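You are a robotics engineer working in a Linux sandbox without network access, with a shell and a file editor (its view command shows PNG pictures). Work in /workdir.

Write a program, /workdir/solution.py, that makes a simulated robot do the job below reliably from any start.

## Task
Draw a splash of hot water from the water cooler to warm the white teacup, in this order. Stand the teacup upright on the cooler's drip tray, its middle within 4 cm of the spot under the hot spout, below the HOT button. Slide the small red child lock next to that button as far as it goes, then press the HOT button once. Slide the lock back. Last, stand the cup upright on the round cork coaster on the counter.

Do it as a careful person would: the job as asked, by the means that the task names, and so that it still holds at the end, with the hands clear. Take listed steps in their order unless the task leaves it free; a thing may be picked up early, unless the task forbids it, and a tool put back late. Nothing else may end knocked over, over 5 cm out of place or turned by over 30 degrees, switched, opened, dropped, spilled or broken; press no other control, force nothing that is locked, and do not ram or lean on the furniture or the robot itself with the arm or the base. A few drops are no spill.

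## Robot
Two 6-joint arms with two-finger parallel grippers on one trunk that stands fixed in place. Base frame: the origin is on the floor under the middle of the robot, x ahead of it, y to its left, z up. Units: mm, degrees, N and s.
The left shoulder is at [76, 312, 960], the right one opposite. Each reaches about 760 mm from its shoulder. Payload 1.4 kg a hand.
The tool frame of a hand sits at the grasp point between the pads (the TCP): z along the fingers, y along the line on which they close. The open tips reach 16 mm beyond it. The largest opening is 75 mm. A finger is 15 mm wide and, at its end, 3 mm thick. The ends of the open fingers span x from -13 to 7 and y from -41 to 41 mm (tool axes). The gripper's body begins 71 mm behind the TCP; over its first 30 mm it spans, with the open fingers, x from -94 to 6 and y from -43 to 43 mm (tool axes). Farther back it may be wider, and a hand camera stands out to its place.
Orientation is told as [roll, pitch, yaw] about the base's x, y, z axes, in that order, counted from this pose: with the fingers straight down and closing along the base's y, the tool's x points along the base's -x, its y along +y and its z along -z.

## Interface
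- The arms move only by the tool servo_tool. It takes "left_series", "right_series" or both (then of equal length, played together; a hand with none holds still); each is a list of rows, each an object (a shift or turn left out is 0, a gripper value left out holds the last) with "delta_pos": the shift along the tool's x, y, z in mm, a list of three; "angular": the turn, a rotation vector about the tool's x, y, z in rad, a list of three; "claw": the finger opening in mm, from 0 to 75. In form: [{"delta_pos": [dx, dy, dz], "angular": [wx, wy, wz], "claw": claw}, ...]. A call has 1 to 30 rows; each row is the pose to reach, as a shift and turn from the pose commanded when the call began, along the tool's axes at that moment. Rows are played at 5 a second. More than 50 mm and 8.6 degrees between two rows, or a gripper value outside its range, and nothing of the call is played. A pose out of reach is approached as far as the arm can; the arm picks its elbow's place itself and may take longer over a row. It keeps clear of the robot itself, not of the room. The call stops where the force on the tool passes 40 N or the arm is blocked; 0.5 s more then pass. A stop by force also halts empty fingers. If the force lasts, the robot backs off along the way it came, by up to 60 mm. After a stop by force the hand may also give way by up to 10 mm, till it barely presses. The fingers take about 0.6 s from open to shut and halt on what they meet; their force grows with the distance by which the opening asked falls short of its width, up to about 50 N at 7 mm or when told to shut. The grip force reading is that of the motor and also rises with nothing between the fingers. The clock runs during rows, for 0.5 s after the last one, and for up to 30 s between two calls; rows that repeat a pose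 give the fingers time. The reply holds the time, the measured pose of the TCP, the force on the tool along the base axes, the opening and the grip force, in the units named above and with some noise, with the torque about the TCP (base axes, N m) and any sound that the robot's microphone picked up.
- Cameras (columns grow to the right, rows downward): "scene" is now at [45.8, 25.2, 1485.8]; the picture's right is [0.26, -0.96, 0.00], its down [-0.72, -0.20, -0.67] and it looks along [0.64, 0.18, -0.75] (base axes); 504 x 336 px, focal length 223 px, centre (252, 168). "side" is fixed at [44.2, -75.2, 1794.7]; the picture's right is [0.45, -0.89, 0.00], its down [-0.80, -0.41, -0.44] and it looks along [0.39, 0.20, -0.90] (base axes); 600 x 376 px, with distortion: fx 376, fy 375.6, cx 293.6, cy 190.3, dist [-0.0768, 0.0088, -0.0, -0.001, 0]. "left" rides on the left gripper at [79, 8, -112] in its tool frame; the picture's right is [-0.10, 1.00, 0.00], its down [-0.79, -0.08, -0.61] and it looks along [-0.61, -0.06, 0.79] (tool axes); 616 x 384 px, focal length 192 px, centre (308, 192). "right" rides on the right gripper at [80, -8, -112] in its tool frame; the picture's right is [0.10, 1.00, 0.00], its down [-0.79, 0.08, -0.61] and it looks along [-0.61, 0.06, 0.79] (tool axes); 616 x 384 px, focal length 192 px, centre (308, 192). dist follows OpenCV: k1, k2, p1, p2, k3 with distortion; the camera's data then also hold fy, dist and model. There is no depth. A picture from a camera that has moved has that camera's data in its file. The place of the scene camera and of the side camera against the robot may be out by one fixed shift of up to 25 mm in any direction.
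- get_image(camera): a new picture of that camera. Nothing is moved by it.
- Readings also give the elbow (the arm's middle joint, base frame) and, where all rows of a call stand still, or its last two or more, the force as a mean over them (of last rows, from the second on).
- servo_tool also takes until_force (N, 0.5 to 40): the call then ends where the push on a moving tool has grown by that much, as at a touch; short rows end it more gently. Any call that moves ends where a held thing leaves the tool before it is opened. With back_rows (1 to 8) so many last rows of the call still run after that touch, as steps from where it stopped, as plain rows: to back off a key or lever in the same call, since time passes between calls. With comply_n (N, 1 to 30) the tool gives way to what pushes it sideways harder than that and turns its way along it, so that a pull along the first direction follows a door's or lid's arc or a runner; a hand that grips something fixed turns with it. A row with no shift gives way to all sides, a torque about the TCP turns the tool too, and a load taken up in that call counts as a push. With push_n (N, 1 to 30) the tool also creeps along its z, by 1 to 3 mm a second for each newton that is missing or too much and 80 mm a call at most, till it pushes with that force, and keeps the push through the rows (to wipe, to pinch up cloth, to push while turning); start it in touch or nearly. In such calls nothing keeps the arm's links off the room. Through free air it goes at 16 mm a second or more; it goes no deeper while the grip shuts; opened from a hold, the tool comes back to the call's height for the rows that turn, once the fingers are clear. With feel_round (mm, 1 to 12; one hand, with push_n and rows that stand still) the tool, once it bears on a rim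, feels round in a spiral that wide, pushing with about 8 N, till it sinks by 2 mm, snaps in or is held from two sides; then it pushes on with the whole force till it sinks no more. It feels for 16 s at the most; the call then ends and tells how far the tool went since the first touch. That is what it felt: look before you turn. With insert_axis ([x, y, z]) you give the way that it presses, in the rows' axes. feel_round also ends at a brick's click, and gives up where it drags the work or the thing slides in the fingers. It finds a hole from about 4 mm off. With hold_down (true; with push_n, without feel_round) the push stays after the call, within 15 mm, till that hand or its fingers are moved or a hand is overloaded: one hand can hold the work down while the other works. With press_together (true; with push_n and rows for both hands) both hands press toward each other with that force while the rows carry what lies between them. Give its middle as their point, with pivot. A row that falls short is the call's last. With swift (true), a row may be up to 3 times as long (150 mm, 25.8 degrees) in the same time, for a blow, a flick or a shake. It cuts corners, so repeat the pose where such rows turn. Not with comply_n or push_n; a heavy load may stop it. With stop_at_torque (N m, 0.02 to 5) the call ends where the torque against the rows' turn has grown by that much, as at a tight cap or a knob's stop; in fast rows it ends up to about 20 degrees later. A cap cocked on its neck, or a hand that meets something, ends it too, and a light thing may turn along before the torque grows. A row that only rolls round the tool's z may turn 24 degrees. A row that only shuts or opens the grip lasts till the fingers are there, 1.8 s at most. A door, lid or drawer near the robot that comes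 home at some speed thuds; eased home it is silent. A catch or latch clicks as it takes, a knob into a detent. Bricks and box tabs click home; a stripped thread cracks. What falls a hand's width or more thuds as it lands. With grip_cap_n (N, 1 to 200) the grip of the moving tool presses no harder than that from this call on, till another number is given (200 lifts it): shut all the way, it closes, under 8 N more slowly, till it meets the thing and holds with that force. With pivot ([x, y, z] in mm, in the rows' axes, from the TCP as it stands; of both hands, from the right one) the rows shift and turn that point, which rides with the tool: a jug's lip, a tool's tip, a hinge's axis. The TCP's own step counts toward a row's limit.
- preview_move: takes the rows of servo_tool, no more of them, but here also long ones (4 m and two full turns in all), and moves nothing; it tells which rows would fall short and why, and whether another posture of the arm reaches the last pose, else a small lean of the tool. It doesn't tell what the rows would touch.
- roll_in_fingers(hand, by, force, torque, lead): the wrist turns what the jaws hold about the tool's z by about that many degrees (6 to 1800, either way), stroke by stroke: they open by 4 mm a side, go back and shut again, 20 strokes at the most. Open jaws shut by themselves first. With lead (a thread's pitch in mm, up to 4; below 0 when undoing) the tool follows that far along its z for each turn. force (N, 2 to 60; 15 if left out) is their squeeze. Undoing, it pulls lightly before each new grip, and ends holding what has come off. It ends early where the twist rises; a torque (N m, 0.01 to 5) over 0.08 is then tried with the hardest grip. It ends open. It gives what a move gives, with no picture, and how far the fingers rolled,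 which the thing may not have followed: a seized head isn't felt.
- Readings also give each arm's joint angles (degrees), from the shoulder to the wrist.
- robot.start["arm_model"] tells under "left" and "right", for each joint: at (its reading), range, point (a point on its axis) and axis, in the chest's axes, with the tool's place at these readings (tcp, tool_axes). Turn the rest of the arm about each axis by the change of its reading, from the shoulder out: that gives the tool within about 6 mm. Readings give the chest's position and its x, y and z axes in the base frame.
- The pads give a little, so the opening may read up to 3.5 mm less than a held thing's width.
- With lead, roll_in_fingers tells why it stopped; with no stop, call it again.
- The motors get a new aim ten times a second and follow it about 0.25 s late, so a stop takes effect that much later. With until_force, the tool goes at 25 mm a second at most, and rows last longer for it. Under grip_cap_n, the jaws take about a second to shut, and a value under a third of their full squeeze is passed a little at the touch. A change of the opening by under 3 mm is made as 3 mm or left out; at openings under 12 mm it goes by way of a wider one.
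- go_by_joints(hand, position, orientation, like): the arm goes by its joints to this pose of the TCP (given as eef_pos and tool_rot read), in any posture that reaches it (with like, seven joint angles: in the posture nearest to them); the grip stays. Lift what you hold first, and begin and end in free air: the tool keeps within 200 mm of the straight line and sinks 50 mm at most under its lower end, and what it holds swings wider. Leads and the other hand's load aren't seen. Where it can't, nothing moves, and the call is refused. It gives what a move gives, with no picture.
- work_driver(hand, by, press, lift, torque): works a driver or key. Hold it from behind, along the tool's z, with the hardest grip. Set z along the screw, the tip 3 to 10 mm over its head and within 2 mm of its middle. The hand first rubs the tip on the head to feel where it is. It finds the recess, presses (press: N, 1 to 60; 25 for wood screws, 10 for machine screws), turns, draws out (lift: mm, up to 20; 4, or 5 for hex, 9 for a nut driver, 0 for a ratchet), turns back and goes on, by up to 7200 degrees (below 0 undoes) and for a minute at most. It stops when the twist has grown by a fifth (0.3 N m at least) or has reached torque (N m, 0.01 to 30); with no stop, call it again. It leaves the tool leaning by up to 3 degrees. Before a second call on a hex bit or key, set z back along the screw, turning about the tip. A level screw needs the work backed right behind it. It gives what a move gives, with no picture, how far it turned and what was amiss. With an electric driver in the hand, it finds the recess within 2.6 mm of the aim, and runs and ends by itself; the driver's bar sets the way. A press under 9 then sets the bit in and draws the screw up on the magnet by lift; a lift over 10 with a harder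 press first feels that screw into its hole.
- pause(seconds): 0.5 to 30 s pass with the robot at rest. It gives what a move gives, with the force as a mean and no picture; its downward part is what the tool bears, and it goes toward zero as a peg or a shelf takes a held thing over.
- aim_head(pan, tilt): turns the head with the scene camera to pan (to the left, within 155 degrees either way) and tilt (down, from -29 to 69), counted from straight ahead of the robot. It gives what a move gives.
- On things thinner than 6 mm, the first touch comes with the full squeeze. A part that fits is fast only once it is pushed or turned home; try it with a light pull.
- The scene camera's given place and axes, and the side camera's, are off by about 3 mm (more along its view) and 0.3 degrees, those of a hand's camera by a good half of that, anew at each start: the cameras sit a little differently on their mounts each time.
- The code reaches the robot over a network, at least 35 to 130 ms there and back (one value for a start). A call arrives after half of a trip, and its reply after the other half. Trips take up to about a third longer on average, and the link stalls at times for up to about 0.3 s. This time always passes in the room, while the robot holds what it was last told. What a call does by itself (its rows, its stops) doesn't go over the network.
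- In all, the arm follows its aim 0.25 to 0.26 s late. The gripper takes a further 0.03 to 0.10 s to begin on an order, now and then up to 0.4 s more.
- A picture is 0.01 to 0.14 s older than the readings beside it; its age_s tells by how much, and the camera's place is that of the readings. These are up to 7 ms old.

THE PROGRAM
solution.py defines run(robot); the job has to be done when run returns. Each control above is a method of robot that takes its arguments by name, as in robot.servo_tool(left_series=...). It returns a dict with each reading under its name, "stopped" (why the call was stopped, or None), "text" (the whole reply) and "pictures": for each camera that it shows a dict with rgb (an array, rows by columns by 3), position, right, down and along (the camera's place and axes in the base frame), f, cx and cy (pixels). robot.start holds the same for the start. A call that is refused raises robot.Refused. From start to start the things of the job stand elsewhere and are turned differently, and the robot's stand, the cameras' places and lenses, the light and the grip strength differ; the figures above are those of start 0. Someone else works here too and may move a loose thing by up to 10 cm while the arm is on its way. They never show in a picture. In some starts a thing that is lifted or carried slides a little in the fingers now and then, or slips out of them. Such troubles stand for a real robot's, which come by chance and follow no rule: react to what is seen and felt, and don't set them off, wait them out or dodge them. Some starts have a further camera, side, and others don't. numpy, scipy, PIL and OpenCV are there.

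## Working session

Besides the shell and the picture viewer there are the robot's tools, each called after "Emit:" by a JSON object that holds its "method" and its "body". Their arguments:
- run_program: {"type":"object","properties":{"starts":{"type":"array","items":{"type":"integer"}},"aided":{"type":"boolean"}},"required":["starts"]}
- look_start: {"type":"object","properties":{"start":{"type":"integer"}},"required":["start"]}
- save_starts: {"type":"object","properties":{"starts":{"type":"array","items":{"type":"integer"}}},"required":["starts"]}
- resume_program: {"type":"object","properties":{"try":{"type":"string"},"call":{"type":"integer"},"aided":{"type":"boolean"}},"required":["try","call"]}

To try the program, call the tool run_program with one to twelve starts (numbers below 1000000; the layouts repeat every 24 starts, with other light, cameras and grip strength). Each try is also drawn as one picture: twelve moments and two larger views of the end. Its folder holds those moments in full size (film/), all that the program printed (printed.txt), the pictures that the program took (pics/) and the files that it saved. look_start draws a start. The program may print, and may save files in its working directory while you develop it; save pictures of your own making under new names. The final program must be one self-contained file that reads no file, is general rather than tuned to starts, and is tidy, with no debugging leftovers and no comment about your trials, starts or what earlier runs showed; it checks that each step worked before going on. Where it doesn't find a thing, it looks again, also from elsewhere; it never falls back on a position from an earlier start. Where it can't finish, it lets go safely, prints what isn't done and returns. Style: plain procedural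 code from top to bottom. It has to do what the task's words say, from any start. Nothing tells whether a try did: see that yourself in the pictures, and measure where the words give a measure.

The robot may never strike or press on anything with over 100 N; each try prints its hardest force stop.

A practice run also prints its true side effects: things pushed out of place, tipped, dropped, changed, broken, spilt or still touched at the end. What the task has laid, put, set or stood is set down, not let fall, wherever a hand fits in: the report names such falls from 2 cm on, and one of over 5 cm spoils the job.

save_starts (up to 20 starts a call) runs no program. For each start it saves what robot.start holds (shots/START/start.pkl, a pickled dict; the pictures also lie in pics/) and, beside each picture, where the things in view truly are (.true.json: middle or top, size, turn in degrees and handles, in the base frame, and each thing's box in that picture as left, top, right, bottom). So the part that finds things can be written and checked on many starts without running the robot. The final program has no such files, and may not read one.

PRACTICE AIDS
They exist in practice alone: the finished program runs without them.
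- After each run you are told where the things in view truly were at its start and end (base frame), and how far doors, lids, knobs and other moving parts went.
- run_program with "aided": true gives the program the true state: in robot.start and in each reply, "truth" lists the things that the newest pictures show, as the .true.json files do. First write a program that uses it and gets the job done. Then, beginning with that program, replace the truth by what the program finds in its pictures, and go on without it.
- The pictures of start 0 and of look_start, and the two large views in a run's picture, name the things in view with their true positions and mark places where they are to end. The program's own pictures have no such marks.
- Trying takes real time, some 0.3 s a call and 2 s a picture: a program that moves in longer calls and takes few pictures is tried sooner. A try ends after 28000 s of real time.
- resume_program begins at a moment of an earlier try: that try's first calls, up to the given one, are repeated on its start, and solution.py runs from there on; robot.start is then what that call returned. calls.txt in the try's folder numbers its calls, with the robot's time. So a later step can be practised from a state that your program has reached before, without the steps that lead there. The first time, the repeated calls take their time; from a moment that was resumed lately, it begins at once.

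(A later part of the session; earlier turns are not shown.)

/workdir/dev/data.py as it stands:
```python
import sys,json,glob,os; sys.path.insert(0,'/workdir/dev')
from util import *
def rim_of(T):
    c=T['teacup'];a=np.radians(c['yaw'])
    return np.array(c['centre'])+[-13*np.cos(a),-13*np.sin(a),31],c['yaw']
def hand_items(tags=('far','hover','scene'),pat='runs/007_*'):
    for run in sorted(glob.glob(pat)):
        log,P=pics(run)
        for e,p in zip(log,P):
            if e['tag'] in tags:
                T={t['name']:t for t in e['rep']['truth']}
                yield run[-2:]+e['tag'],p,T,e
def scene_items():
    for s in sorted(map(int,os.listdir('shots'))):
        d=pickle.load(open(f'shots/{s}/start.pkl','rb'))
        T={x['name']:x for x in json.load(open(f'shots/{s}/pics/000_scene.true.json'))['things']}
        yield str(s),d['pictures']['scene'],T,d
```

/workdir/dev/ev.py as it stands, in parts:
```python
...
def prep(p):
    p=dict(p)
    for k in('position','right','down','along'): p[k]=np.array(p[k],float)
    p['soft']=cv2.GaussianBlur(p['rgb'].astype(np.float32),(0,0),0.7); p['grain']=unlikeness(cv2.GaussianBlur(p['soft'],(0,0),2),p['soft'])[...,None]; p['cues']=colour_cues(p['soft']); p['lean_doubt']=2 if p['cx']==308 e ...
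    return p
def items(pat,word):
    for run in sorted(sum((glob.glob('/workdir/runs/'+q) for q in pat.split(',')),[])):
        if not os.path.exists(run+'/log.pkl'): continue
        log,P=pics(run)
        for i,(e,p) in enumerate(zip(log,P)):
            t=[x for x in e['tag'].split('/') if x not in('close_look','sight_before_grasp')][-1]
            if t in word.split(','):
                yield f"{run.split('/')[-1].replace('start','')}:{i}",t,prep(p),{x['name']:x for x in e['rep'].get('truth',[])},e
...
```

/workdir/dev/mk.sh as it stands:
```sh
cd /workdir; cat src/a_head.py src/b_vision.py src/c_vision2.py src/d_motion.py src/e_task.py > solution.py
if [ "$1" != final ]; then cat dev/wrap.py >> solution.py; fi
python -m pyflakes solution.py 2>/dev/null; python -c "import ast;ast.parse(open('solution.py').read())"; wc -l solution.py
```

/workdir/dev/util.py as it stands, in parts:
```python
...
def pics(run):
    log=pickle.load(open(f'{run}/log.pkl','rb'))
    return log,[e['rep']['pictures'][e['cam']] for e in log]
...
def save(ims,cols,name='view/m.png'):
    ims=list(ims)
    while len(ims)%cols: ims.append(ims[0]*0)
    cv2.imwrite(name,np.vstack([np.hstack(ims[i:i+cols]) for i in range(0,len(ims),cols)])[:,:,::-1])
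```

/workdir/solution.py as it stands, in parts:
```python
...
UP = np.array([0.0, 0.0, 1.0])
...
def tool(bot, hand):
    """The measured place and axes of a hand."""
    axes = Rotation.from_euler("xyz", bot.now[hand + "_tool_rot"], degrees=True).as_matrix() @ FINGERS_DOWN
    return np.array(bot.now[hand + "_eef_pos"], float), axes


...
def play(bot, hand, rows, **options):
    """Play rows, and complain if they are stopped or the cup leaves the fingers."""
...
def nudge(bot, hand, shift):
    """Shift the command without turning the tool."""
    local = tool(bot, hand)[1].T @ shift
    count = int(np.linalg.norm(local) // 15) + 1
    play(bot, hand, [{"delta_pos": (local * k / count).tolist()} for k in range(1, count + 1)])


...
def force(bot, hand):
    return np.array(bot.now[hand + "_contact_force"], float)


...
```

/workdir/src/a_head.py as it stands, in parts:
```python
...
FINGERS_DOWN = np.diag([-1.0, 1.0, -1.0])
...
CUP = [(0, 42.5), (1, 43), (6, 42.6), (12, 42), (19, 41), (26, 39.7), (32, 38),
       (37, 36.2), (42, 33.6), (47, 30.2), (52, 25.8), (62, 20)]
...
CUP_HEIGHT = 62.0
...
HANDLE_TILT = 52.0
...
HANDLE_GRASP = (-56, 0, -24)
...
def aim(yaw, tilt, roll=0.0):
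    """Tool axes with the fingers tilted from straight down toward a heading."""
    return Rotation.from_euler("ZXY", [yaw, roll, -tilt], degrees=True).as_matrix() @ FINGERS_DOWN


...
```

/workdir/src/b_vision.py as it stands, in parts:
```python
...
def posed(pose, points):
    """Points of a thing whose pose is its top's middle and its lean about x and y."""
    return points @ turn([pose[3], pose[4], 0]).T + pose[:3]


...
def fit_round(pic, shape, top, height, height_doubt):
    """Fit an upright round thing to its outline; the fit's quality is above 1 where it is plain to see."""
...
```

```bash
cd /workdir && cat > dev/tr.py <<'EOF'
import sys,pickle,numpy as np
C=pickle.load(open('runs/'+sys.argv[1]+'/calls.pkl','rb'));a,b=int(sys.argv[2]),int(sys.argv[3]) if len(sys.argv)>3 else 10**6
if a<0:a+=len(C)
for i,c in enumerate(C):
    if not a<=i+1<=b: continue
    r=c['rep'];t='/'.join(c['tag'].split('/')[-2:]);T={x['name']:x for x in r.get('truth',[])}
    tr=' '.join(f"{k[:3]}{np.round(T[k]['centre']).astype(int).tolist()} y{T[k].get('yaw',0):.0f} t{T[k].get('tilt',0):.0f}" for k in('teacup','cork coaster') if k in T)
    if c['name']!='servo_tool': print(i+1,c['name'],t,tr);continue
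    k=[k for k in c['kw'] if 'series' in k][0];h=k.split('_')[0]
    print(i+1,h[0],t,len(c['kw'][k]),*np.round(r[h+'_eef_pos']).astype(int),'F',*np.round(r[h+'_contact_force']).astype(int),'o',r[h+'_opening'],tr,r.get('heard') or '',(r['stopped'] or '')[:60])
EOF
python dev/tr.py 017_start97 -48 | cut -c1-190; echo; python dev/tr.py 017_start116 20 72 | cut -c1-190
```

```text
243 l close_look/move 11 333 216 1040 F 0 4 -2 o 74.9 tea[384, 263, 941] y-144 t0 cor[469, 456, 913] y37 t0  
244 l close_look/move 1 334 217 1035 F 0 -2 3 o 74.9 tea[384, 263, 941] y-144 t0 cor[469, 456, 913] y37 t0  
245 get_image sight_before_grasp/close_look tea[384, 263, 941] y-144 t0 cor[469, 456, 913] y37 t0
246 l take_handle/grip 4 334 217 1035 F 1 0 2 o 54.9 tea[384, 263, 941] y-144 t0 cor[469, 456, 913] y37 t0  
247 l take_handle/move 6 336 219 956 F -1 -1 2 o 54.9 tea[384, 263, 941] y-144 t0 cor[469, 456, 913] y37 t0  
248 l take_handle/move 2 348 230 952 F 0 -1 2 o 54.9 tea[384, 263, 941] y-144 t0 cor[469, 456, 913] y37 t0  
249 l take_handle/move 1 347 230 948 F -2 0 1 o 54.9 tea[384, 263, 941] y-144 t0 cor[469, 456, 913] y37 t0  
250 l close_on_cup/grip 4 349 228 950 F -2 0 1 o 10.8 tea[387, 265, 944] y-141 t8 cor[469, 456, 913] y37 t0  
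251 l take_handle/move 4 340 229 958 F 0 0 -7 o 10.8 tea[377, 265, 950] y-142 t11 cor[469, 456, 913] y37 t0  
252 l take_handle/move 3 345 226 968 F 1 0 -4 o 10.8 tea[382, 263, 960] y-142 t10 cor[469, 456, 913] y37 t0  
253 l take_handle/move 1 346 228 973 F 1 1 -4 o 10.8 tea[383, 265, 965] y-142 t9 cor[469, 456, 913] y37 t0  
254 l set_down/move 18 408 442 1005 F -4 -4 -1 o 10.8 tea[441, 449, 955] y-160 t35 cor[488, 493, 913] y26 t0  
255 l set_down/move 2 416 446 1004 F -5 -2 0 o 10.8 tea[449, 454, 955] y-160 t35 cor[495, 498, 913] y26 t0  
256 l set_down/move 2 418 446 1004 F -5 -2 1 o 10.8 tea[451, 455, 955] y-160 t35 cor[497, 499, 913] y26 t0  
257 l set_down/move 2 418 447 1003 F -5 -2 3 o 10.8 tea[451, 455, 955] y-160 t35 cor[497, 500, 913] y26 t0  
258 l set_down/move 2 418 447 1002 F -5 -3 5 o 10.8 tea[452, 455, 955] y-160 t35 cor[498, 500, 913] y26 t0  
259 l set_down/nudge 1 421 449 1001 F -4 -2 8 o 10.8 tea[456, 457, 954] y-160 t34 cor[502, 502, 913] y27 t0  
260 l feel/nudge 1 422 450 1001 F -2 -2 8 o 10.8 tea[458, 458, 954] y-160 t33 cor[504, 504, 913] y27 t0  
261 l feel/nudge 1 424 450 1000 F -2 -1 9 o 10.8 tea[460, 459, 954] y-160 t32 cor[506, 505, 913] y28 t0  
262 l feel/nudge 1 423 450 1000 F 0 -1 11 o 10.8 tea[459, 459, 954] y-160 t32 cor[506, 505, 913] y28 t0  
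263 l feel/nudge 1 422 448 1000 F -2 0 10 o 10.8 tea[459, 459, 954] y-160 t31 cor[506, 505, 913] y28 t0  
264 l feel/nudge 1 422 450 999 F -2 -2 10 o 10.8 tea[459, 459, 954] y-160 t31 cor[506, 505, 913] y28 t0  
265 l feel/nudge 1 422 449 998 F -4 0 10 o 10.8 tea[459, 459, 954] y-160 t30 cor[506, 505, 913] y28 t0  
266 l feel/nudge 1 422 449 998 F -5 -1 10 o 10.8 tea[460, 459, 953] y-160 t30 cor[507, 506, 913] y28 t0  
267 l feel/nudge 1 422 450 997 F -2 -1 11 o 10.8 tea[461, 459, 953] y-160 t29 cor[508, 506, 913] y28 t0  
268 l feel/nudge 1 422 449 997 F -3 -1 11 o 10.8 tea[461, 459, 953] y-160 t29 cor[508, 507, 913] y29 t0  
269 l feel/nudge 1 423 449 996 F -4 -1 10 o 10.8 tea[462, 460, 953] y-160 t28 cor[510, 508, 913] y29 t0  
270 l feel/nudge 1 422 450 996 F -3 -2 12 o 10.8 tea[462, 460, 953] y-160 t28 cor[510, 508, 913] y29 t0  
271 l feel/nudge 1 422 449 995 F -4 -2 11 o 10.8 tea[462, 460, 953] y-160 t27 cor[510, 508, 913] y29 t0  
272 l feel/nudge 1 422 450 994 F -4 -1 12 o 10.8 tea[463, 460, 953] y-160 t26 cor[511, 509, 913] y29 t0  
273 l feel/nudge 1 422 449 994 F -5 -2 12 o 10.8 tea[463, 460, 952] y-160 t26 cor[512, 509, 913] y29 t0  
274 l feel/nudge 1 422 449 993 F -4 -1 12 o 10.8 tea[464, 461, 952] y-160 t25 cor[512, 510, 913] y30 t0  
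275 l feel/nudge 1 422 449 992 F -4 -1 14 o 10.8 tea[464, 461, 952] y-160 t24 cor[513, 510, 913] y30 t0  
276 l feel/nudge 1 422 449 992 F -5 -1 12 o 10.8 tea[465, 461, 952] y-160 t24 cor[513, 511, 913] y30 t0  
277 l feel/nudge 1 422 449 991 F -4 0 13 o 10.8 tea[465, 461, 952] y-160 t23 cor[514, 511, 913] y30 t0  
278 l feel/nudge 1 421 450 990 F -5 -1 13 o 10.8 tea[465, 461, 952] y-160 t23 cor[514, 511, 913] y30 t0  
279 l feel/nudge 1 421 449 989 F -5 -2 12 o 10.8 tea[466, 461, 951] y-160 t22 cor[515, 512, 913] y30 t0  
280 l feel/nudge 1 420 449 983 F -4 -2 11 o 11.2 tea[467, 462, 949] y-160 t16 cor[519, 515, 913] y31 t0  
281 l feel/nudge 1 412 446 964 F -2 1 10 o 10.8 tea[466, 460, 943] y-162 t7 cor[523, 518, 913] y34 t0  
282 l feel/nudge 1 415 447 963 F -5 -1 10 o 10.8 tea[469, 461, 943] y-162 t7 cor[525, 521, 913] y34 t0  
283 l feel/nudge 1 418 449 962 F -5 -1 11 o 10.8 tea[473, 463, 943] y-162 t7 cor[527, 523, 913] y35 t0  
284 l feel/nudge 2 416 447 967 F 0 1 2 o 10.8 tea[470, 461, 943] y-162 t5 cor[527, 523, 913] y35 t0  
285 l set_down/grip 4 396 438 939 F -2 0 2 o 51.1 tea[470, 465, 941] y-159 t0 cor[527, 523, 913] y35 t0  
286 l leave_cup/move 5 378 430 976 F -1 -1 -3 o 51.1 tea[470, 465, 941] y-159 t0 cor[527, 523, 913] y35 t0  
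287 l leave_cup/grip 4 378 430 978 F 1 0 -2 o 74.9 tea[470, 465, 941] y-159 t0 cor[527, 523, 913] y35 t0  
288 l close_look/move 3 394 438 1049 F -3 -2 -4 o 74.9 tea[470, 465, 941] y-159 t0 cor[527, 523, 913] y35 t0  
289 get_image cup_to_coaster/close_look tea[470, 465, 941] y-159 t0 cor[527, 523, 913] y35 t0
290 l park/move 3 363 426 1052 F -2 0 -4 o 74.9 tea[470, 465, 941] y-159 t0 cor[527, 523, 913] y35 t0  
291 l park/move 6 218 524 1054 F 2 0 3 o 74.9 tea[470, 465, 941] y-159 t0 cor[527, 523, 913] y35 t0  

20 get_image inspect_cup/close_look tea[434, -291, 941] y116 t0 cor[600, -142, 913] y140 t0
21 r turn_cup/grip 4 421 -291 1060 F -3 0 -3 o 42.0 tea[434, -291, 941] y116 t0 cor[600, -142, 913] y140 t0  
22 r close_look/move 6 421 -334 1029 F 7 -1 3 o 42.0 tea[434, -291, 941] y116 t0 cor[600, -142, 913] y140 t0  
23 get_image sight_before_grasp/close_look tea[434, -291, 941] y116 t0 cor[600, -142, 913] y140 t0
24 r turn_cup/move 2 424 -339 1002 F 7 1 3 o 42.0 tea[434, -291, 941] y116 t0 cor[600, -142, 913] y140 t0  
25 r turn_cup/move 4 424 -339 971 F 3 0 1 o 42.0 tea[434, -291, 941] y116 t0 cor[600, -142, 913] y140 t0  
26 r close_on_cup/grip 4 424 -339 972 F 3 1 2 o 4.5 tea[440, -292, 942] y110 t1 cor[600, -142, 913] y140 t0  
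27 r turn_cup/move 3 418 -340 990 F -2 0 -3 o 4.5 tea[432, -294, 958] y110 t3 cor[600, -142, 913] y140 t0  
28 r turn_cup/move 2 422 -340 994 F -2 1 -3 o 4.5 tea[436, -294, 962] y110 t3 cor[600, -142, 913] y140 t0  
29 r set_down/move 17 491 -307 999 F 1 0 -1 o 4.0 tea[460, -271, 968] y171 t1 cor[600, -142, 913] y140 t0  
30 r set_down/move 1 490 -305 998 F -2 0 -2 o 4.0 tea[459, -270, 967] y171 t1 cor[600, -142, 913] y140 t0  
31 r set_down/move 1 489 -303 996 F -2 0 -1 o 4.0 tea[457, -267, 966] y171 t1 cor[600, -142, 913] y140 t0  
32 r set_down/nudge 1 487 -303 987 F -1 0 -2 o 4.0 tea[455, -267, 957] y171 t0 cor[600, -142, 913] y140 t0  
33 r feel/nudge 1 488 -303 985 F 6 -3 2 o 4.0 tea[456, -267, 955] y171 t0 cor[600, -142, 913] y140 t0  
34 r feel/nudge 1 488 -303 980 F 7 -1 3 o 4.0 tea[455, -267, 950] y171 t0 cor[600, -142, 913] y140 t0  
35 r feel/nudge 1 487 -303 975 F 3 0 1 o 4.0 tea[454, -267, 945] y171 t1 cor[600, -142, 913] y140 t0  
36 r feel/nudge 1 487 -303 973 F 2 -1 1 o 4.0 tea[455, -267, 943] y171 t0 cor[600, -142, 913] y140 t0  
37 r feel/nudge 1 487 -303 971 F 6 -1 2 o 4.0 tea[454, -267, 941] y171 t0 cor[600, -142, 913] y140 t0  
38 r feel/nudge 1 487 -303 971 F 5 -2 4 o 4.0 tea[454, -267, 941] y171 t0 cor[600, -142, 913] y140 t0  
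39 r feel/nudge 1 487 -303 971 F 6 -2 4 o 4.0 tea[454, -267, 941] y171 t0 cor[600, -142, 913] y140 t0  
40 r feel/nudge 1 487 -303 971 F 6 -2 7 o 4.0 tea[454, -267, 941] y171 t0 cor[600, -142, 913] y140 t0  
41 r feel/nudge 1 487 -303 970 F 5 -2 6 o 4.0 tea[454, -267, 941] y171 t0 cor[600, -142, 913] y140 t0  
42 r feel/nudge 1 487 -303 971 F -3 0 0 o 4.0 tea[454, -267, 941] y171 t0 cor[600, -142, 913] y140 t0  
43 r set_down/grip 4 488 -303 971 F 0 -1 2 o 44.0 tea[454, -267, 941] y171 t0 cor[600, -142, 913] y140 t0  
44 r turn_cup/move 5 489 -304 1038 F 0 0 0 o 44.0 tea[454, -267, 941] y171 t0 cor[600, -142, 913] y140 t0  
45 r close_look/move 6 458 -272 1055 F 3 0 0 o 44.0 tea[454, -267, 941] y171 t0 cor[600, -142, 913] y140 t0  
46 r close_look/move 1 457 -272 1060 F -2 -1 -4 o 44.0 tea[454, -267, 941] y171 t0 cor[600, -142, 913] y140 t0  
47 get_image inspect_cup/close_look tea[454, -267, 941] y171 t0 cor[600, -142, 913] y140 t0
48 r take_handle/grip 4 456 -272 1062 F 4 0 0 o 75.0 tea[454, -267, 941] y171 t0 cor[600, -142, 913] y140 t0  
49 r close_look/move 6 389 -250 1036 F 3 0 3 o 75.0 tea[454, -267, 941] y171 t0 cor[600, -142, 913] y140 t0  
50 get_image sight_before_grasp/close_look tea[454, -267, 941] y171 t0 cor[600, -142, 913] y140 t0
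51 r take_handle/grip 4 389 -250 1036 F 2 0 1 o 55.0 tea[454, -267, 941] y171 t0 cor[600, -142, 913] y140 t0  
52 r take_handle/move 6 395 -252 963 F 2 2 2 o 55.0 tea[454, -267, 941] y171 t0 cor[600, -142, 913] y140 t0  
53 r take_handle/move 1 394 -252 960 F 0 0 3 o 55.0 tea[454, -267, 941] y171 t0 cor[600, -142, 913] y140 t0  
54 r take_handle/move 2 403 -256 948 F -4 0 -2 o 55.0 tea[454, -267, 941] y171 t0 cor[600, -142, 913] y140 t0  
55 r take_handle/move 2 409 -255 954 F -2 0 -1 o 55.0 tea[454, -267, 941] y171 t0 cor[600, -142, 913] y140 t0  
56 r close_on_cup/grip 4 410 -255 956 F 0 1 0 o 11.0 tea[458, -265, 942] y170 t3 cor[600, -142, 913] y140 t0  
57 r take_handle/move 3 402 -256 964 F 0 0 -5 o 11.0 tea[448, -266, 947] y171 t5 cor[600, -142, 913] y140 t0  
58 r take_handle/move 3 404 -255 975 F 0 -1 -4 o 11.0 tea[451, -265, 959] y170 t4 cor[600, -142, 913] y140 t0  
59 r take_handle/move 1 407 -256 979 F 3 1 -2 o 11.0 tea[454, -265, 963] y170 t3 cor[600, -142, 913] y140 t0  
60 r pass_cooler/move 30 327 -358 1003 F 0 2 0 o 0.0 tea[372, -414, 32] y162 t51 cor[600, -142, 913] y140 t0 thud stopped in row 10 (right hand): the held thing left the tool
61 l withdraw/grip 4 216 523 1052 F 0 -1 -1 o 75.0 tea[369, -418, 29] y156 t58 cor[600, -142, 913] y140 t0  
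62 l park/move 1 216 522 1052 F -1 0 0 o 75.0 tea[369, -418, 29] y156 t58 cor[600, -142, 913] y140 t0  
63 r withdraw/grip 4 327 -357 1003 F -1 1 0 o 25.0 tea[369, -418, 29] y156 t58 cor[600, -142, 913] y140 t0  
64 r withdraw/move 3 326 -358 1033 F -2 0 -2 o 25.0 tea[369, -418, 29] y156 t58 cor[600, -142, 913] y140 t0  
65 r park/move 5 327 -358 1051 F -2 1 -4 o 25.0 tea[369, -418, 29] y156 t58 cor[600, -142, 913] y140 t0  
66 r park/move 8 213 -518 1049 F 1 1 -1 o 25.0 tea[369, -418, 29] y156 t58 cor[600, -142, 913] y140 t0  
67 l park/move 1 216 522 1051 F 2 1 2 o 75.0 tea[369, -418, 29] y156 t58 cor[600, -142, 913] y140 t0  
68 r park/move 1 216 -522 1051 F -1 3 -2 o 25.0 tea[369, -418, 29] y156 t58 cor[600, -142, 913] y140 t0  
69 aim_head locate_cup/search_room tea[369, -418, 29] y156 t58 cor[600, -142, 913] y140 t0
70 pause locate_cup/search_room tea[369, -418, 29] y156 t58 cor[600, -142, 913] y140 t0
71 get_image locate_cup/search_room tea[369, -418, 29] y156 t58 cor[600, -142, 913] y140 t0
72 aim_head locate_cup/search_room tea[369, -418, 29] y156 t58 cor[600, -142, 913] y140 t0
```

View /workdir/runs/017_start116/film.png

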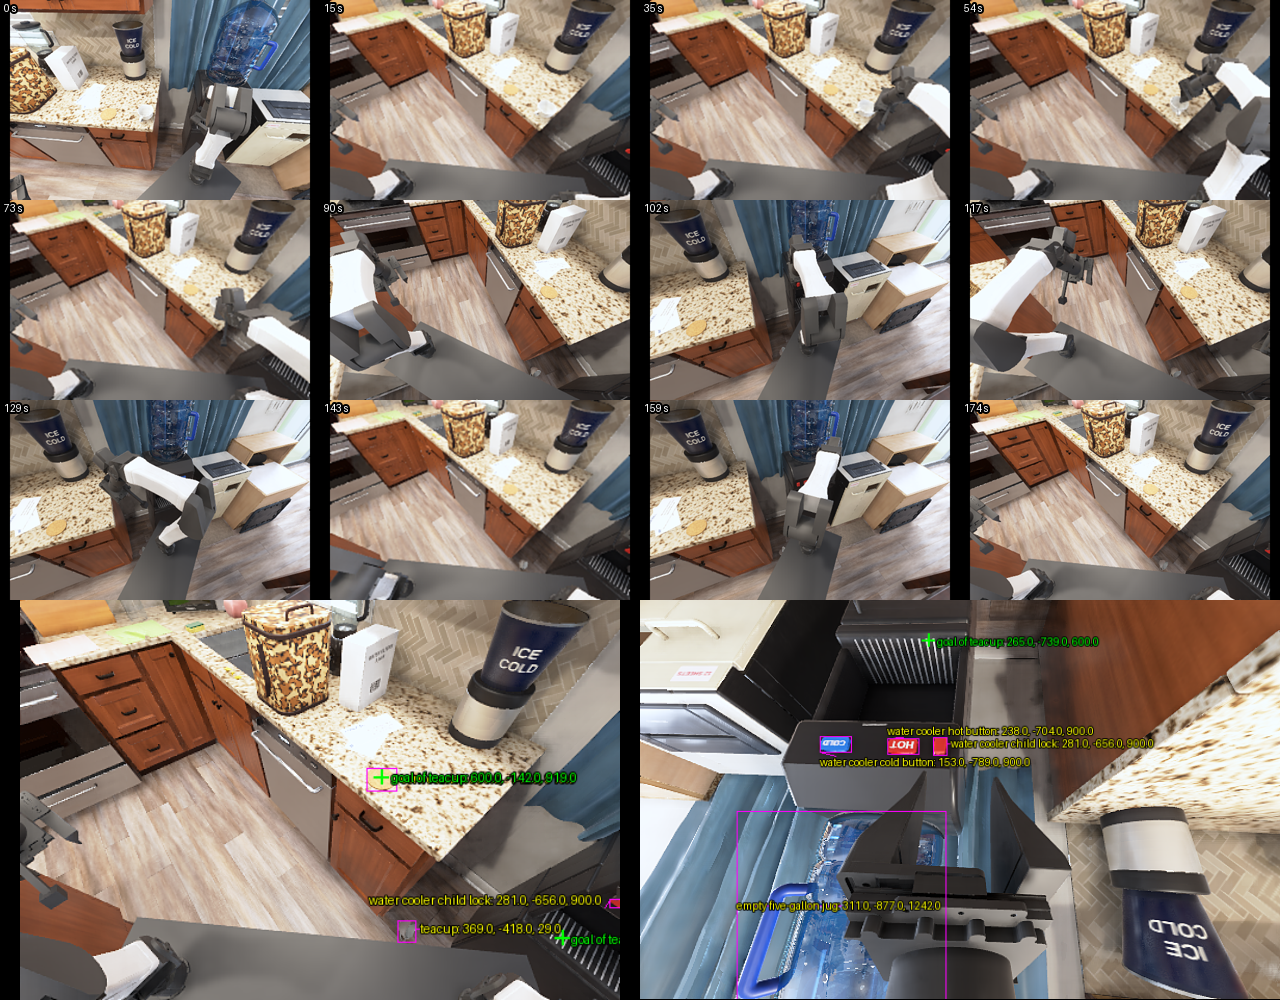

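```bash
cd /workdir && python - <<'EOF'
import pickle,numpy as np
np.set_printoptions(precision=1,suppress=True)
for run,a,b in(('017_start116',56,60),('017_start97',250,255)):
    C=pickle.load(open(f'runs/{run}/calls.pkl','rb'))
    for i in range(a-1,b):
        r=C[i]['rep'];h='right' if '116' in run else 'left'
        print(run,i+1,r['clock'],r[h+'_grip_force'],r[h+'_opening'],r[h+'_tool_rot'],r[h+'_moment'])
    print(C[b-1]['rep']['text'][:900] if '116' in run else '')
L=pickle.load(open('runs/017_start97/log.pkl','rb'))
for e in L[-7:]:
    print(e['call'],e['tag'],e.get('found'))
EOF
ls runs/017_start97/film runs/017_start116/film
```

```text
017_start116 56 71.3 59.9 11.0 [-0.1, -52.1, -12.0] [0.0, 0.02, -0.02]
017_start116 57 72.5 59.8 11.0 [-1.6, -49.2, -10.3] [0.03, -0.01, -0.05]
017_start116 58 73.7 59.6 11.0 [-0.5, -50.8, -11.3] [0.08, 0.07, 0.02]
017_start116 59 74.5 60.1 11.0 [0.1, -51.7, -12.0] [-0.06, 0.18, -0.02]
017_start116 60 77.4 44.5 0.0 [3.7, -55.9, -26.9] [-0.03, 0.0, -0.03]
clock: 77.4
left_eef_pos: [216.2, 523.2, 1052.2]
left_tool_rot: [-0.7, -35.7, 55.3]
left_contact_force: [-0.2, 0.3, -0.2]
left_moment: [-0.02, 0.02, 0.01]
left_opening: 75.0
left_grip_force: 0.0
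left_joint angles: [-55.4, -21.2, 0.0, 109.5, 56.0, 89.2, -0.1]
left_elbow: [16.9, 238.0, 1206.0]
right_eef_pos: [327.1, -357.6, 1003.4]
right_tool_rot: [3.7, -55.9, -26.9]
right_contact_force: [-0.1, 1.5, 0.1]
right_moment: [-0.03, 0.0, -0.03]
right_opening: 0.0
right_grip_force: 44.5
right_joint angles: [-5.8, -40.1, 0.0, 140.8, 24.4, 103.7, 12.0]
right_elbow: [-89.0, -285.0, 1162.2]
right joints allow a turn about the tool's z of: [110.0, -140.0]
chest position: [0.2, 0.1, 960.0]
chest axes: [[1.0, 0.0, 0.0], [0.0, 1.0, 0.0], [0.0, 0.0, 1.0]]
head pan, tilt: [5.1, 51.9]
heard: thud
stopped in row 10 (right hand): the held thing left the tool; the commanded pose is now the measured one
017_start97 250 315.1 52.0 10.8 [-0.6, -52.4, 42.5] [-0.04, -0.15, 0.01]
017_start97 251 316.5 51.6 10.8 [3.8, -49.6, 38.5] [-0.06, -0.05, 0.02]
017_start97 252 317.7 52.0 10.8 [1.3, -50.4, 40.4] [-0.16, 0.17, -0.04]
017_start97 253 318.5 51.6 10.8 [0.4, -51.3, 41.4] [-0.16, 0.09, -0.04]
017_start97 254 322.7 51.3 10.8 [-2.6, -53.8, 22.8] [-0.05, 0.03, 0.09]
017_start97 255 323.7 52.2 10.8 [-0.4, -54.2, 20.4] [-0.08, 0.09, 0.04]

228 cup_to_coaster/measure_coaster/close_look None
230 cup_to_coaster/measure_coaster/close_look {'pose': array([475. , 456.3, 934.6,  -3.4,  -4.6]), 'quality': np.float64(1.8112436917704553), 'place': array([465.7, 463.4, 930. ]), 'what': 'the coaster'}
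236 cup_to_coaster/fetch_from_counter/locate_cup/search_room None
239 cup_to_coaster/fetch_from_counter/inspect_cup/close_look None
241 cup_to_coaster/fetch_from_counter/inspect_cup/close_look {'pose': array([398.9, 265.2, 978.5,  -2.7,  -4.1]), 'quality': np.float64(1.5298090378773912), 'place': array([392.8, 269.2, 978.3]), 'what': 'the cup'}
245 cup_to_coaster/fetch_from_counter/take_handle/sight_before_grasp/close_look {'pose': array([395.3, 258.6, 974.6,  -7.1,  -6. ]), 'quality': np.float64(1.4277275117770847), 'place': array([389. , 266.2, 974.2]), 'what': 'the cup'}
289 cup_to_coaster/close_look {'pose': array([481.7, 473.7, 989.5,  -3.5,  -5.4]), 'quality': np.float64(1.5293601452314447), 'place': array([475.8, 477.4, 983.7]), 'what': 'the cup'}
runs/017_start116/film:
00_0s.png
01_15s.png
02_35s.png
03_54s.png
04_73s.png
05_90s.png
06_102s.png
07_117s.png
08_129s.png
09_143s.png
10_159s.png
11_174s.png

runs/017_start97/film:
00_0s.png
01_22s.png
02_37s.png
03_60s.png
04_84s.png
05_112s.png
06_134s.png
07_167s.png
08_208s.png
09_257s.png
10_295s.png
11_358s.png
```

```bash
cd /workdir && cat > dev/q.py <<'EOF'
import sys; sys.path.insert(0,'/workdir/dev')
from ev import *
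from PIL import Image
ims=[]
for name,t,p,T,e in items('015_start8[0-3]','cup_to_coaster'):
    if e.get('found',{}).get('what')=='the coaster': ims.append(p['rgb'][20:270,158:458]); print(name,T['teacup'].get('tilt'))
for name,t,p,T,e in items('017_start9[6-9]','cup_to_coaster'):
    ims.append(p['rgb'][0:250,158:458]); print(name)
Image.fromarray(np.vstack([np.hstack(ims[:4]),np.hstack(ims[4:8])])).save('view/m.png')
EOF
python dev/q.py; grep -n "def " dev/util.py
```

```text
015_80:20 5
015_81:22 3
015_82:19 4
015_83:20 3
017_96:20
017_97:22
017_98:19
017_99:24
3:def camR(p): return np.column_stack([p['right'],p['down'],p['along']])
4:def proj(p,X):
7:def ray(p,uv):
11:def pics(run):
14:def level_view(p,target,f=900,size=(700,500),up=(0,0,1)):
22:def circle(c,r,n=60):
25:def dots(im,uv,col=(255,0,0),r=1):
28:def save(ims,cols,name='view/m.png'):
```

View /workdir/view/m.png

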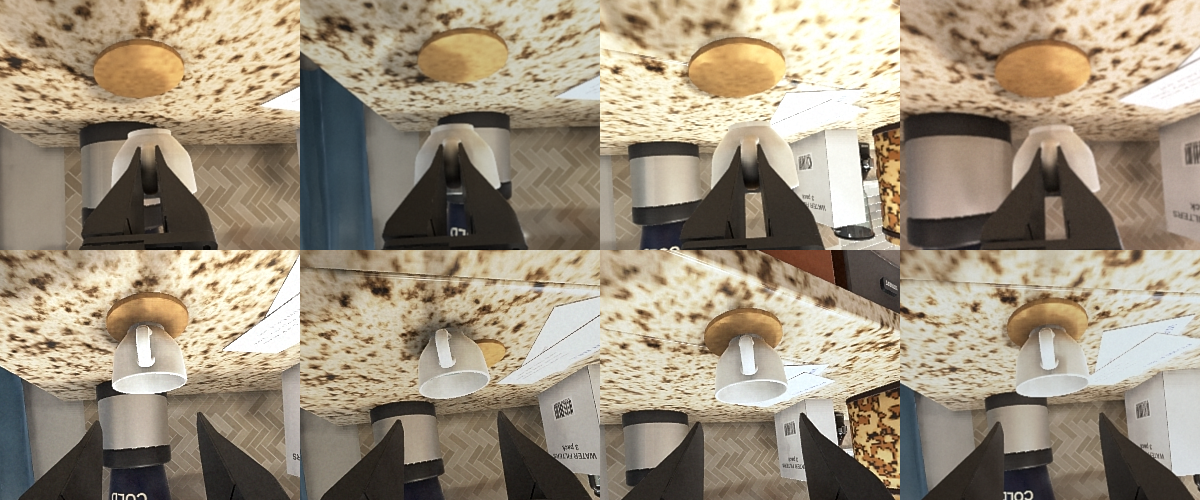

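```bash
cd /workdir && cat > dev/h1.py <<'EOF'

def _run(robot):
    bot = SimpleNamespace(robot=robot, now=dict(robot.start), attempt=0, held=None, clicked=False)
    hand = 'left'
    def show(w):
        T = {x['name']: x for x in bot.now.get('truth', [])}; c = T.get('teacup', {})
        print(w, c.get('centre'), c.get('tilt'), bot.now[hand + '_opening'], bot.now[hand + '_grip_force'], tool(bot, hand)[0])
    def shot(w):
        rep = robot.get_image(camera=hand); bot.now.update({k: v for k, v in rep.items() if k != 'pictures'}); show(w)
    nudge(bot, hand, 25 * UP); shot('held')
    for cap, n in ((14, 2), (10, 2), (8, 2), (7, 2), (6, 2), (5, 2), (4, 2), (3, 2)):
        play(bot, hand, [{"claw": 0}] * n, grip_cap_n=cap)
        play(bot, hand, [{"claw": 0}] * 2, grip_cap_n=200)
        shot(cap)
EOF
sh dev/mk.sh >/dev/null; cat dev/h1.py >> solution.py
```

```text
(no output)
```

Emit:
{"method": "resume_program", "body": {"try": "017_start97", "call": 253, "aided": true}}

```text
start 97: the program ran to its end; ended at 336 s after 26 calls; force stops 0; side effects: teacup tipped; spilled 56 ml or g; teacup is still touched; something was spilt; picture: runs/018_start97/film.png
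truly, at the start (base frame, mm): teacup middle [379.0, 300.0, 941.0], turned 178.0 degrees; tray under the hot spout top [585.0, -180.0, 600.0], turned -90.0 degrees; water cooler child lock middle [512.0, -115.0, 900.0], slid to -0.0 (shut 0.0, open 22.0); water cooler hot button middle [516.0, -180.0, 900.0], slid to -0.0 (shut 0.0, open 3.0); cork coaster middle [469.0, 456.0, 913.0], turned 37.0 degrees; water cooler cold button middle [516.0, -300.0, 900.0], slid to -0.0 (shut 0.0, open 3.0); dishwasher start button middle [316.0, 731.0, 815.0], slid to -0.0 (shut 0.0, open 3.0); water bill envelope middle [510.0, 666.0, 911.0], turned 20.0 degrees; end cabinet drawer middle [518.0, 429.0, 776.0], slid to 0.0 (shut 0.0, open 420.0); power bill envelope middle [540.0, 686.0, 914.0], turned -10.0 degrees; dishwasher cancel button middle [316.0, 801.0, 815.0], slid to -0.0 (shut 0.0, open 3.0); empty five-gallon jug middle [690.0, -250.0, 1242.0], turned 0.0 degrees
truly, at the end (base frame, mm): teacup middle [369.0, 260.0, 959.0], turned -126.0 degrees; tray under the hot spout top [585.0, -180.0, 600.0], turned -90.0 degrees; water cooler child lock middle [512.0, -115.0, 900.0], slid to -0.0 (shut 0.0, open 22.0); water cooler hot button middle [516.0, -180.0, 900.0], slid to -0.0 (shut 0.0, open 3.0); cork coaster middle [469.0, 456.0, 913.0], turned 37.0 degrees; end cabinet drawer middle [518.0, 429.0, 776.0], slid to 0.0 (shut 0.0, open 420.0); water cooler cold button middle [516.0, -300.0, 900.0], slid to -0.0 (shut 0.0, open 3.0)
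truly, parts that move: water cooler child lock slides from 0 (shut) to 22 (open) mm: -0 at the start, -0 to 22 on the way, -0 at the end; water cooler hot button slides from 0 (shut) to 3 (open) mm: -0 at the start, -0 to 3 on the way, -0 at the end; water cooler cold button slides from 0 (shut) to 3 (open) mm: -0 at the start, -0 to -0 on the way, -0 at the end; dishwasher start button slides from 0 (shut) to 3 (open) mm: -0 at the start, -0 to -0 on the way, -0 at the end; end cabinet drawer slides from 0 (shut) to 420 (open) mm: 0 at the start, 0 to 0 on the way, 0 at the end; dishwasher cancel button slides from 0 (shut) to 3 (open) mm: -0 at the start, -0 to -0 on the way, -0 at the end; water cooler door turns from 0 (shut) to 100 (open) degrees: 0 at the start, 0 to 0 on the way, 0 at the end
held [383.0, 265.0, 990.0] 9 10.8 52.3 [346.  227.8 997.7]
14 [383.0, 265.0, 991.0] 9 10.8 51.6 [345.7 228.1 999.4]
10 [369.0, 259.0, 957.0] 65 10.8 52.3 [ 347.2  228.3 1003.3]
8 [369.0, 260.0, 959.0] 64 10.8 51.8 [ 347.2  229.2 1003.8]
7 [369.0, 260.0, 959.0] 64 10.8 52.2 [ 347.8  229.6 1004. ]
6 [369.0, 260.0, 959.0] 64 10.8 52.0 [ 347.6  229.4 1004. ]
5 [369.0, 260.0, 959.0] 65 10.8 52.5 [ 347.7  229.4 1004.2]
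4 [369.0, 260.0, 959.0] 65 10.8 52.4 [ 347.6  229.5 1004.2]
3 [369.0, 260.0, 959.0] 65 10.8 52.2 [ 347.5  229.4 1004.4]
```

```bash
cd /workdir && cat > dev/h1.py <<'EOF'

def _run(robot):
    bot = SimpleNamespace(robot=robot, now=dict(robot.start), attempt=0, held=None, clicked=False)
    hand = 'left'
    def show(w):
        T = {x['name']: x for x in bot.now.get('truth', [])}; c = T.get('teacup', {})
        print(w, c.get('centre'), c.get('tilt'), tool(bot, hand)[0], force(bot, hand))
    def shot(w):
        rep = robot.get_image(camera=hand); bot.now.update({k: v for k, v in rep.items() if k != 'pictures'}); show(w)
    shot('held'); nudge(bot, hand, -24 * UP)
    for k in range(4):
        play(bot, hand, [{"claw": 0}] * 2, grip_cap_n=10)
        play(bot, hand, [{"claw": 0}] * 2, grip_cap_n=200)
        shot('swung'); nudge(bot, hand, 45 * UP); shot('up'); nudge(bot, hand, -37 * UP)
EOF
sh dev/mk.sh >/dev/null; cat dev/h1.py >> solution.py
```

```text
(no output)
```

Emit:
{"method": "resume_program", "body": {"try": "017_start97", "call": 253, "aided": true}}

```text
start 97: the program ran to its end; ended at 338 s after 26 calls; force stops 0; side effects: teacup is still touched; picture: runs/019_start97/film.png
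truly, at the start (base frame, mm): teacup middle [379.0, 300.0, 941.0], turned 178.0 degrees; tray under the hot spout top [585.0, -180.0, 600.0], turned -90.0 degrees; water cooler child lock middle [512.0, -115.0, 900.0], slid to -0.0 (shut 0.0, open 22.0); water cooler hot button middle [516.0, -180.0, 900.0], slid to -0.0 (shut 0.0, open 3.0); cork coaster middle [469.0, 456.0, 913.0], turned 37.0 degrees; water cooler cold button middle [516.0, -300.0, 900.0], slid to -0.0 (shut 0.0, open 3.0); dishwasher start button middle [316.0, 731.0, 815.0], slid to -0.0 (shut 0.0, open 3.0); water bill envelope middle [510.0, 666.0, 911.0], turned 20.0 degrees; end cabinet drawer middle [518.0, 429.0, 776.0], slid to 0.0 (shut 0.0, open 420.0); power bill envelope middle [540.0, 686.0, 914.0], turned -10.0 degrees; dishwasher cancel button middle [316.0, 801.0, 815.0], slid to -0.0 (shut 0.0, open 3.0); empty five-gallon jug middle [690.0, -250.0, 1242.0], turned 0.0 degrees
truly, at the end (base frame, mm): teacup middle [384.0, 262.0, 964.0], turned -137.0 degrees; tray under the hot spout top [585.0, -180.0, 600.0], turned -90.0 degrees; water cooler child lock middle [512.0, -115.0, 900.0], slid to -0.0 (shut 0.0, open 22.0); water cooler hot button middle [516.0, -180.0, 900.0], slid to -0.0 (shut 0.0, open 3.0); cork coaster middle [469.0, 456.0, 913.0], turned 37.0 degrees; end cabinet drawer middle [518.0, 429.0, 776.0], slid to 0.0 (shut 0.0, open 420.0); water cooler cold button middle [516.0, -300.0, 900.0], slid to -0.0 (shut 0.0, open 3.0)
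truly, parts that move: water cooler child lock slides from 0 (shut) to 22 (open) mm: -0 at the start, -0 to -0 on the way, -0 at the end; water cooler hot button slides from 0 (shut) to 3 (open) mm: -0 at the start, -0 to -0 on the way, -0 at the end; water cooler cold button slides from 0 (shut) to 3 (open) mm: -0 at the start, -0 to -0 on the way, -0 at the end; dishwasher start button slides from 0 (shut) to 3 (open) mm: -0 at the start, -0 to -0 on the way, -0 at the end; end cabinet drawer slides from 0 (shut) to 420 (open) mm: 0 at the start, 0 to 0 on the way, 0 at the end; dishwasher cancel button slides from 0 (shut) to 3 (open) mm: -0 at the start, -0 to -0 on the way, -0 at the end
held [383.0, 265.0, 965.0] 9 [345.6 228.1 973.3] [ 0.4 -1.4 -4.1]
swung [387.0, 264.0, 946.0] 10 [349.7 227.5 957.9] [-1.3  1.2 -2.6]
up [385.0, 266.0, 982.0] 12 [348.1 227.8 994.2] [-0.5  1.1 -4.6]
swung [387.0, 265.0, 949.0] 17 [350.1 227.  967. ] [ 1.  -1.6  0.2]
up [386.0, 265.0, 984.0] 18 [ 349.7  227.6 1002.4] [ 2.9 -0.7 -5.3]
swung [387.0, 263.0, 952.0] 25 [352.2 227.  975.1] [-1.8  0.1 -0.9]
up [385.0, 265.0, 990.0] 26 [ 350.7  227.4 1013.2] [ 0.4  1.2 -3.6]
swung [385.0, 263.0, 956.0] 29 [351.4 226.8 982.8] [-0.7 -0.3 -1. ]
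up [383.0, 263.0, 992.0] 32 [ 350.7  226.9 1020.5] [-0.7  2.6 -3.8]
```

```bash
cd /workdir && cat > dev/q.py <<'EOF'
import sys; sys.path.insert(0,'/workdir/dev')
from ev import *
from PIL import Image
ims=[]
for run,idx in (('019_start97',(0,2,4,6,7,8)),('018_start97',(0,2))):
    log,P=pics('runs/'+run)
    for i in idx: ims.append(cv2.resize(P[i]['rgb'][60:240,218:398],None,fx=1.7,fy=1.7,interpolation=cv2.INTER_CUBIC))
Image.fromarray(np.vstack([np.hstack(ims[:4]),np.hstack(ims[4:8])])).save('view/m.png')
EOF
python dev/q.py; sed -n 11,14p dev/util.py
```

```text
def pics(run):
    log=pickle.load(open(f'{run}/log.pkl','rb'))
    return log,[e['rep']['pictures'][e['cam']] for e in log]
def level_view(p,target,f=900,size=(700,500),up=(0,0,1)):
```

View /workdir/view/m.png

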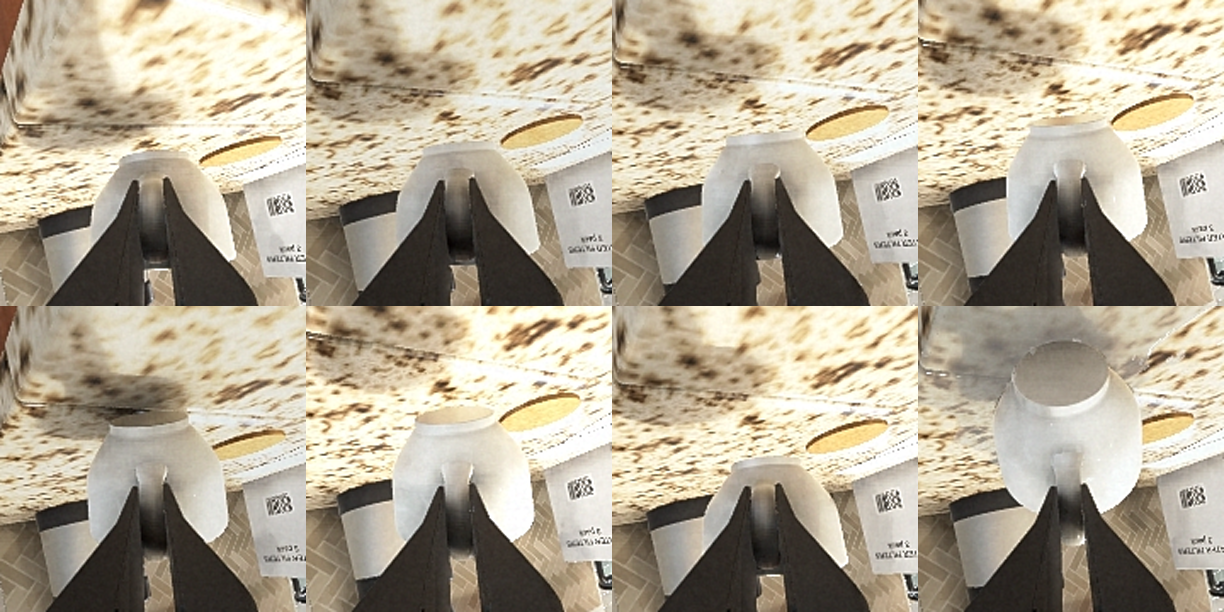

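```bash
cd /workdir && cat > dev/sw.py <<'EOF'
import sys; sys.path.insert(0,'/workdir/dev')
from ev import *
def hand_pose(e):
    h=e['cam'];l=e['last']
    return np.array(l[h+'_eef_pos'],float),Rotation.from_euler('xyz',l[h+'_tool_rot'],degrees=True).as_matrix()@FINGERS_DOWN
def est(pic,here,axes):
    fits=[]
    for angle in range(0,61,10):
        frame=aim(0,HANDLE_TILT+angle)@axes.T
        seen=dict(pic,position=frame@(pic['position']-here)+HANDLE_GRASP,**{k:frame@pic[k] for k in('right','down','along')})
        fit=fit_round(seen,CUP,np.zeros(3),0,10)
        foot=posed(fit.pose,-CUP_HEIGHT*UP)-HANDLE_GRASP
        fits.append((round(fit.quality,2),round(angle+np.degrees(np.arctan2(-foot[2],foot[0]))-34),angle,round(np.linalg.norm(fit.top))))
    return fits
if __name__=='__main__':
  for run in sorted(glob.glob('runs/01[5689]*')):
    log,P=pics(run)
    for i,(e,p) in enumerate(zip(log,P)):
        if run[5:8] in('018','019') and i<9 and (run[5:8]=='019' or i in(0,2)) or e.get('found',{}).get('what')=='the coaster':
            T={x['name']:x for x in e['rep'].get('truth',[])};t0=time.time()
            f=sorted(est(prep(p),*hand_pose(e)),reverse=True)
            print(run[5:],i,'tilt',T['teacup'].get('tilt'),*[f"q{a:.2f} {b}({c},{d})" for a,b,c,d in f[:4]],f'{time.time()-t0:.1f}s')
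EOF
python dev/sw.py
```

```text
015_start80 20 tilt 5 q0.85 -3(0,3) q0.78 1(10,10) q0.41 9(20,14) q0.28 63(60,10) 0.4s
015_start81 22 tilt 3 q0.69 0(10,9) q0.50 -9(0,30) q0.49 12(20,10) q0.28 20(30,11) 0.4s
015_start82 19 tilt 4 q0.75 3(0,3) q0.35 12(20,8) q0.34 1(10,18) q0.23 31(30,5) 0.4s
015_start83 20 tilt 3 q1.05 1(0,3) q0.95 4(10,11) q0.41 13(20,9) q0.26 57(60,11) 0.4s
015_start84 18 tilt 3 q0.67 -2(10,15) q0.56 -8(0,23) q0.27 46(60,23) q0.27 10(20,14) 0.4s
015_start85 19 tilt 4 q1.01 0(0,4) q0.97 1(10,8) q0.45 11(20,11) q0.22 19(30,15) 0.4s
016_start86 23 tilt 4 q0.66 -8(0,25) q0.57 -6(10,34) q0.42 9(20,13) q0.25 25(30,9) 0.4s
016_start87 19 tilt 1 q0.97 3(0,3) q0.91 3(10,8) q0.59 11(20,10) q0.43 25(30,12) 0.4s
016_start87 26 tilt 4 q0.99 1(10,9) q0.99 0(0,3) q0.50 10(20,10) q0.30 18(30,16) 0.4s
016_start88 18 tilt 0 q0.88 3(0,4) q0.86 5(10,7) q0.37 7(20,18) q0.22 23(30,9) 0.5s
016_start89 19 tilt 3 q0.86 -4(0,5) q0.71 -3(10,22) q0.32 9(20,13) q0.15 50(60,14) 0.4s
016_start90 18 tilt 3 q0.89 4(0,4) q0.85 5(10,6) q0.54 13(20,7) q0.37 22(30,10) 0.3s
016_start91 19 tilt 4 q0.86 1(10,9) q0.81 0(0,1) q0.33 19(30,14) q0.31 17(20,10) 0.4s
016_start92 17 tilt 6 q0.75 -3(0,2) q0.70 -2(10,15) q0.41 12(20,11) q0.29 51(60,12) 0.4s
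016_start93 18 tilt 7 q0.92 8(0,10) q0.81 12(10,5) q0.66 15(20,4) q0.47 20(30,10) 0.4s
016_start94 18 tilt 6 q0.92 2(0,3) q0.81 4(10,6) q0.54 11(20,9) q0.23 40(50,13) 0.4s
018_start97 0 tilt 9 q0.92 -3(0,3) q0.73 -2(10,14) q0.42 12(20,11) q0.13 44(50,9) 0.4s
018_start97 2 tilt 65 q0.96 51(60,14) q0.91 46(50,13) q0.73 40(40,18) q0.34 13(0,18) 0.4s
019_start97 0 tilt 9 q0.89 -4(0,4) q0.74 -2(10,17) q0.51 12(20,11) q0.11 27(40,20) 0.4s
019_start97 1 tilt 10 q1.02 2(0,5) q1.01 3(10,7) q0.50 11(20,11) q0.15 22(30,11) 0.4s
019_start97 2 tilt 12 q1.02 2(0,6) q0.94 3(10,7) q0.59 11(20,11) q0.21 18(30,15) 0.4s
019_start97 3 tilt 17 q1.06 10(20,10) q1.04 9(10,7) q0.91 6(0,12) q0.41 21(30,11) 0.3s
019_start97 4 tilt 18 q1.00 10(20,10) q0.99 9(10,7) q0.82 5(0,13) q0.50 20(30,12) 0.5s
019_start97 5 tilt 25 q0.93 15(20,7) q0.79 13(10,10) q0.69 21(30,11) q0.53 9(0,10) 0.4s
019_start97 6 tilt 26 q1.02 13(20,8) q0.83 13(10,11) q0.70 22(30,11) q0.51 9(0,11) 0.4s
019_start97 7 tilt 29 q0.95 19(20,8) q0.92 20(30,10) q0.82 15(10,13) q0.59 18(0,21) 0.3s
019_start97 8 tilt 32 q0.94 23(30,8) q0.81 21(20,9) q0.79 16(10,13) q0.63 19(0,20) 0.4s
```

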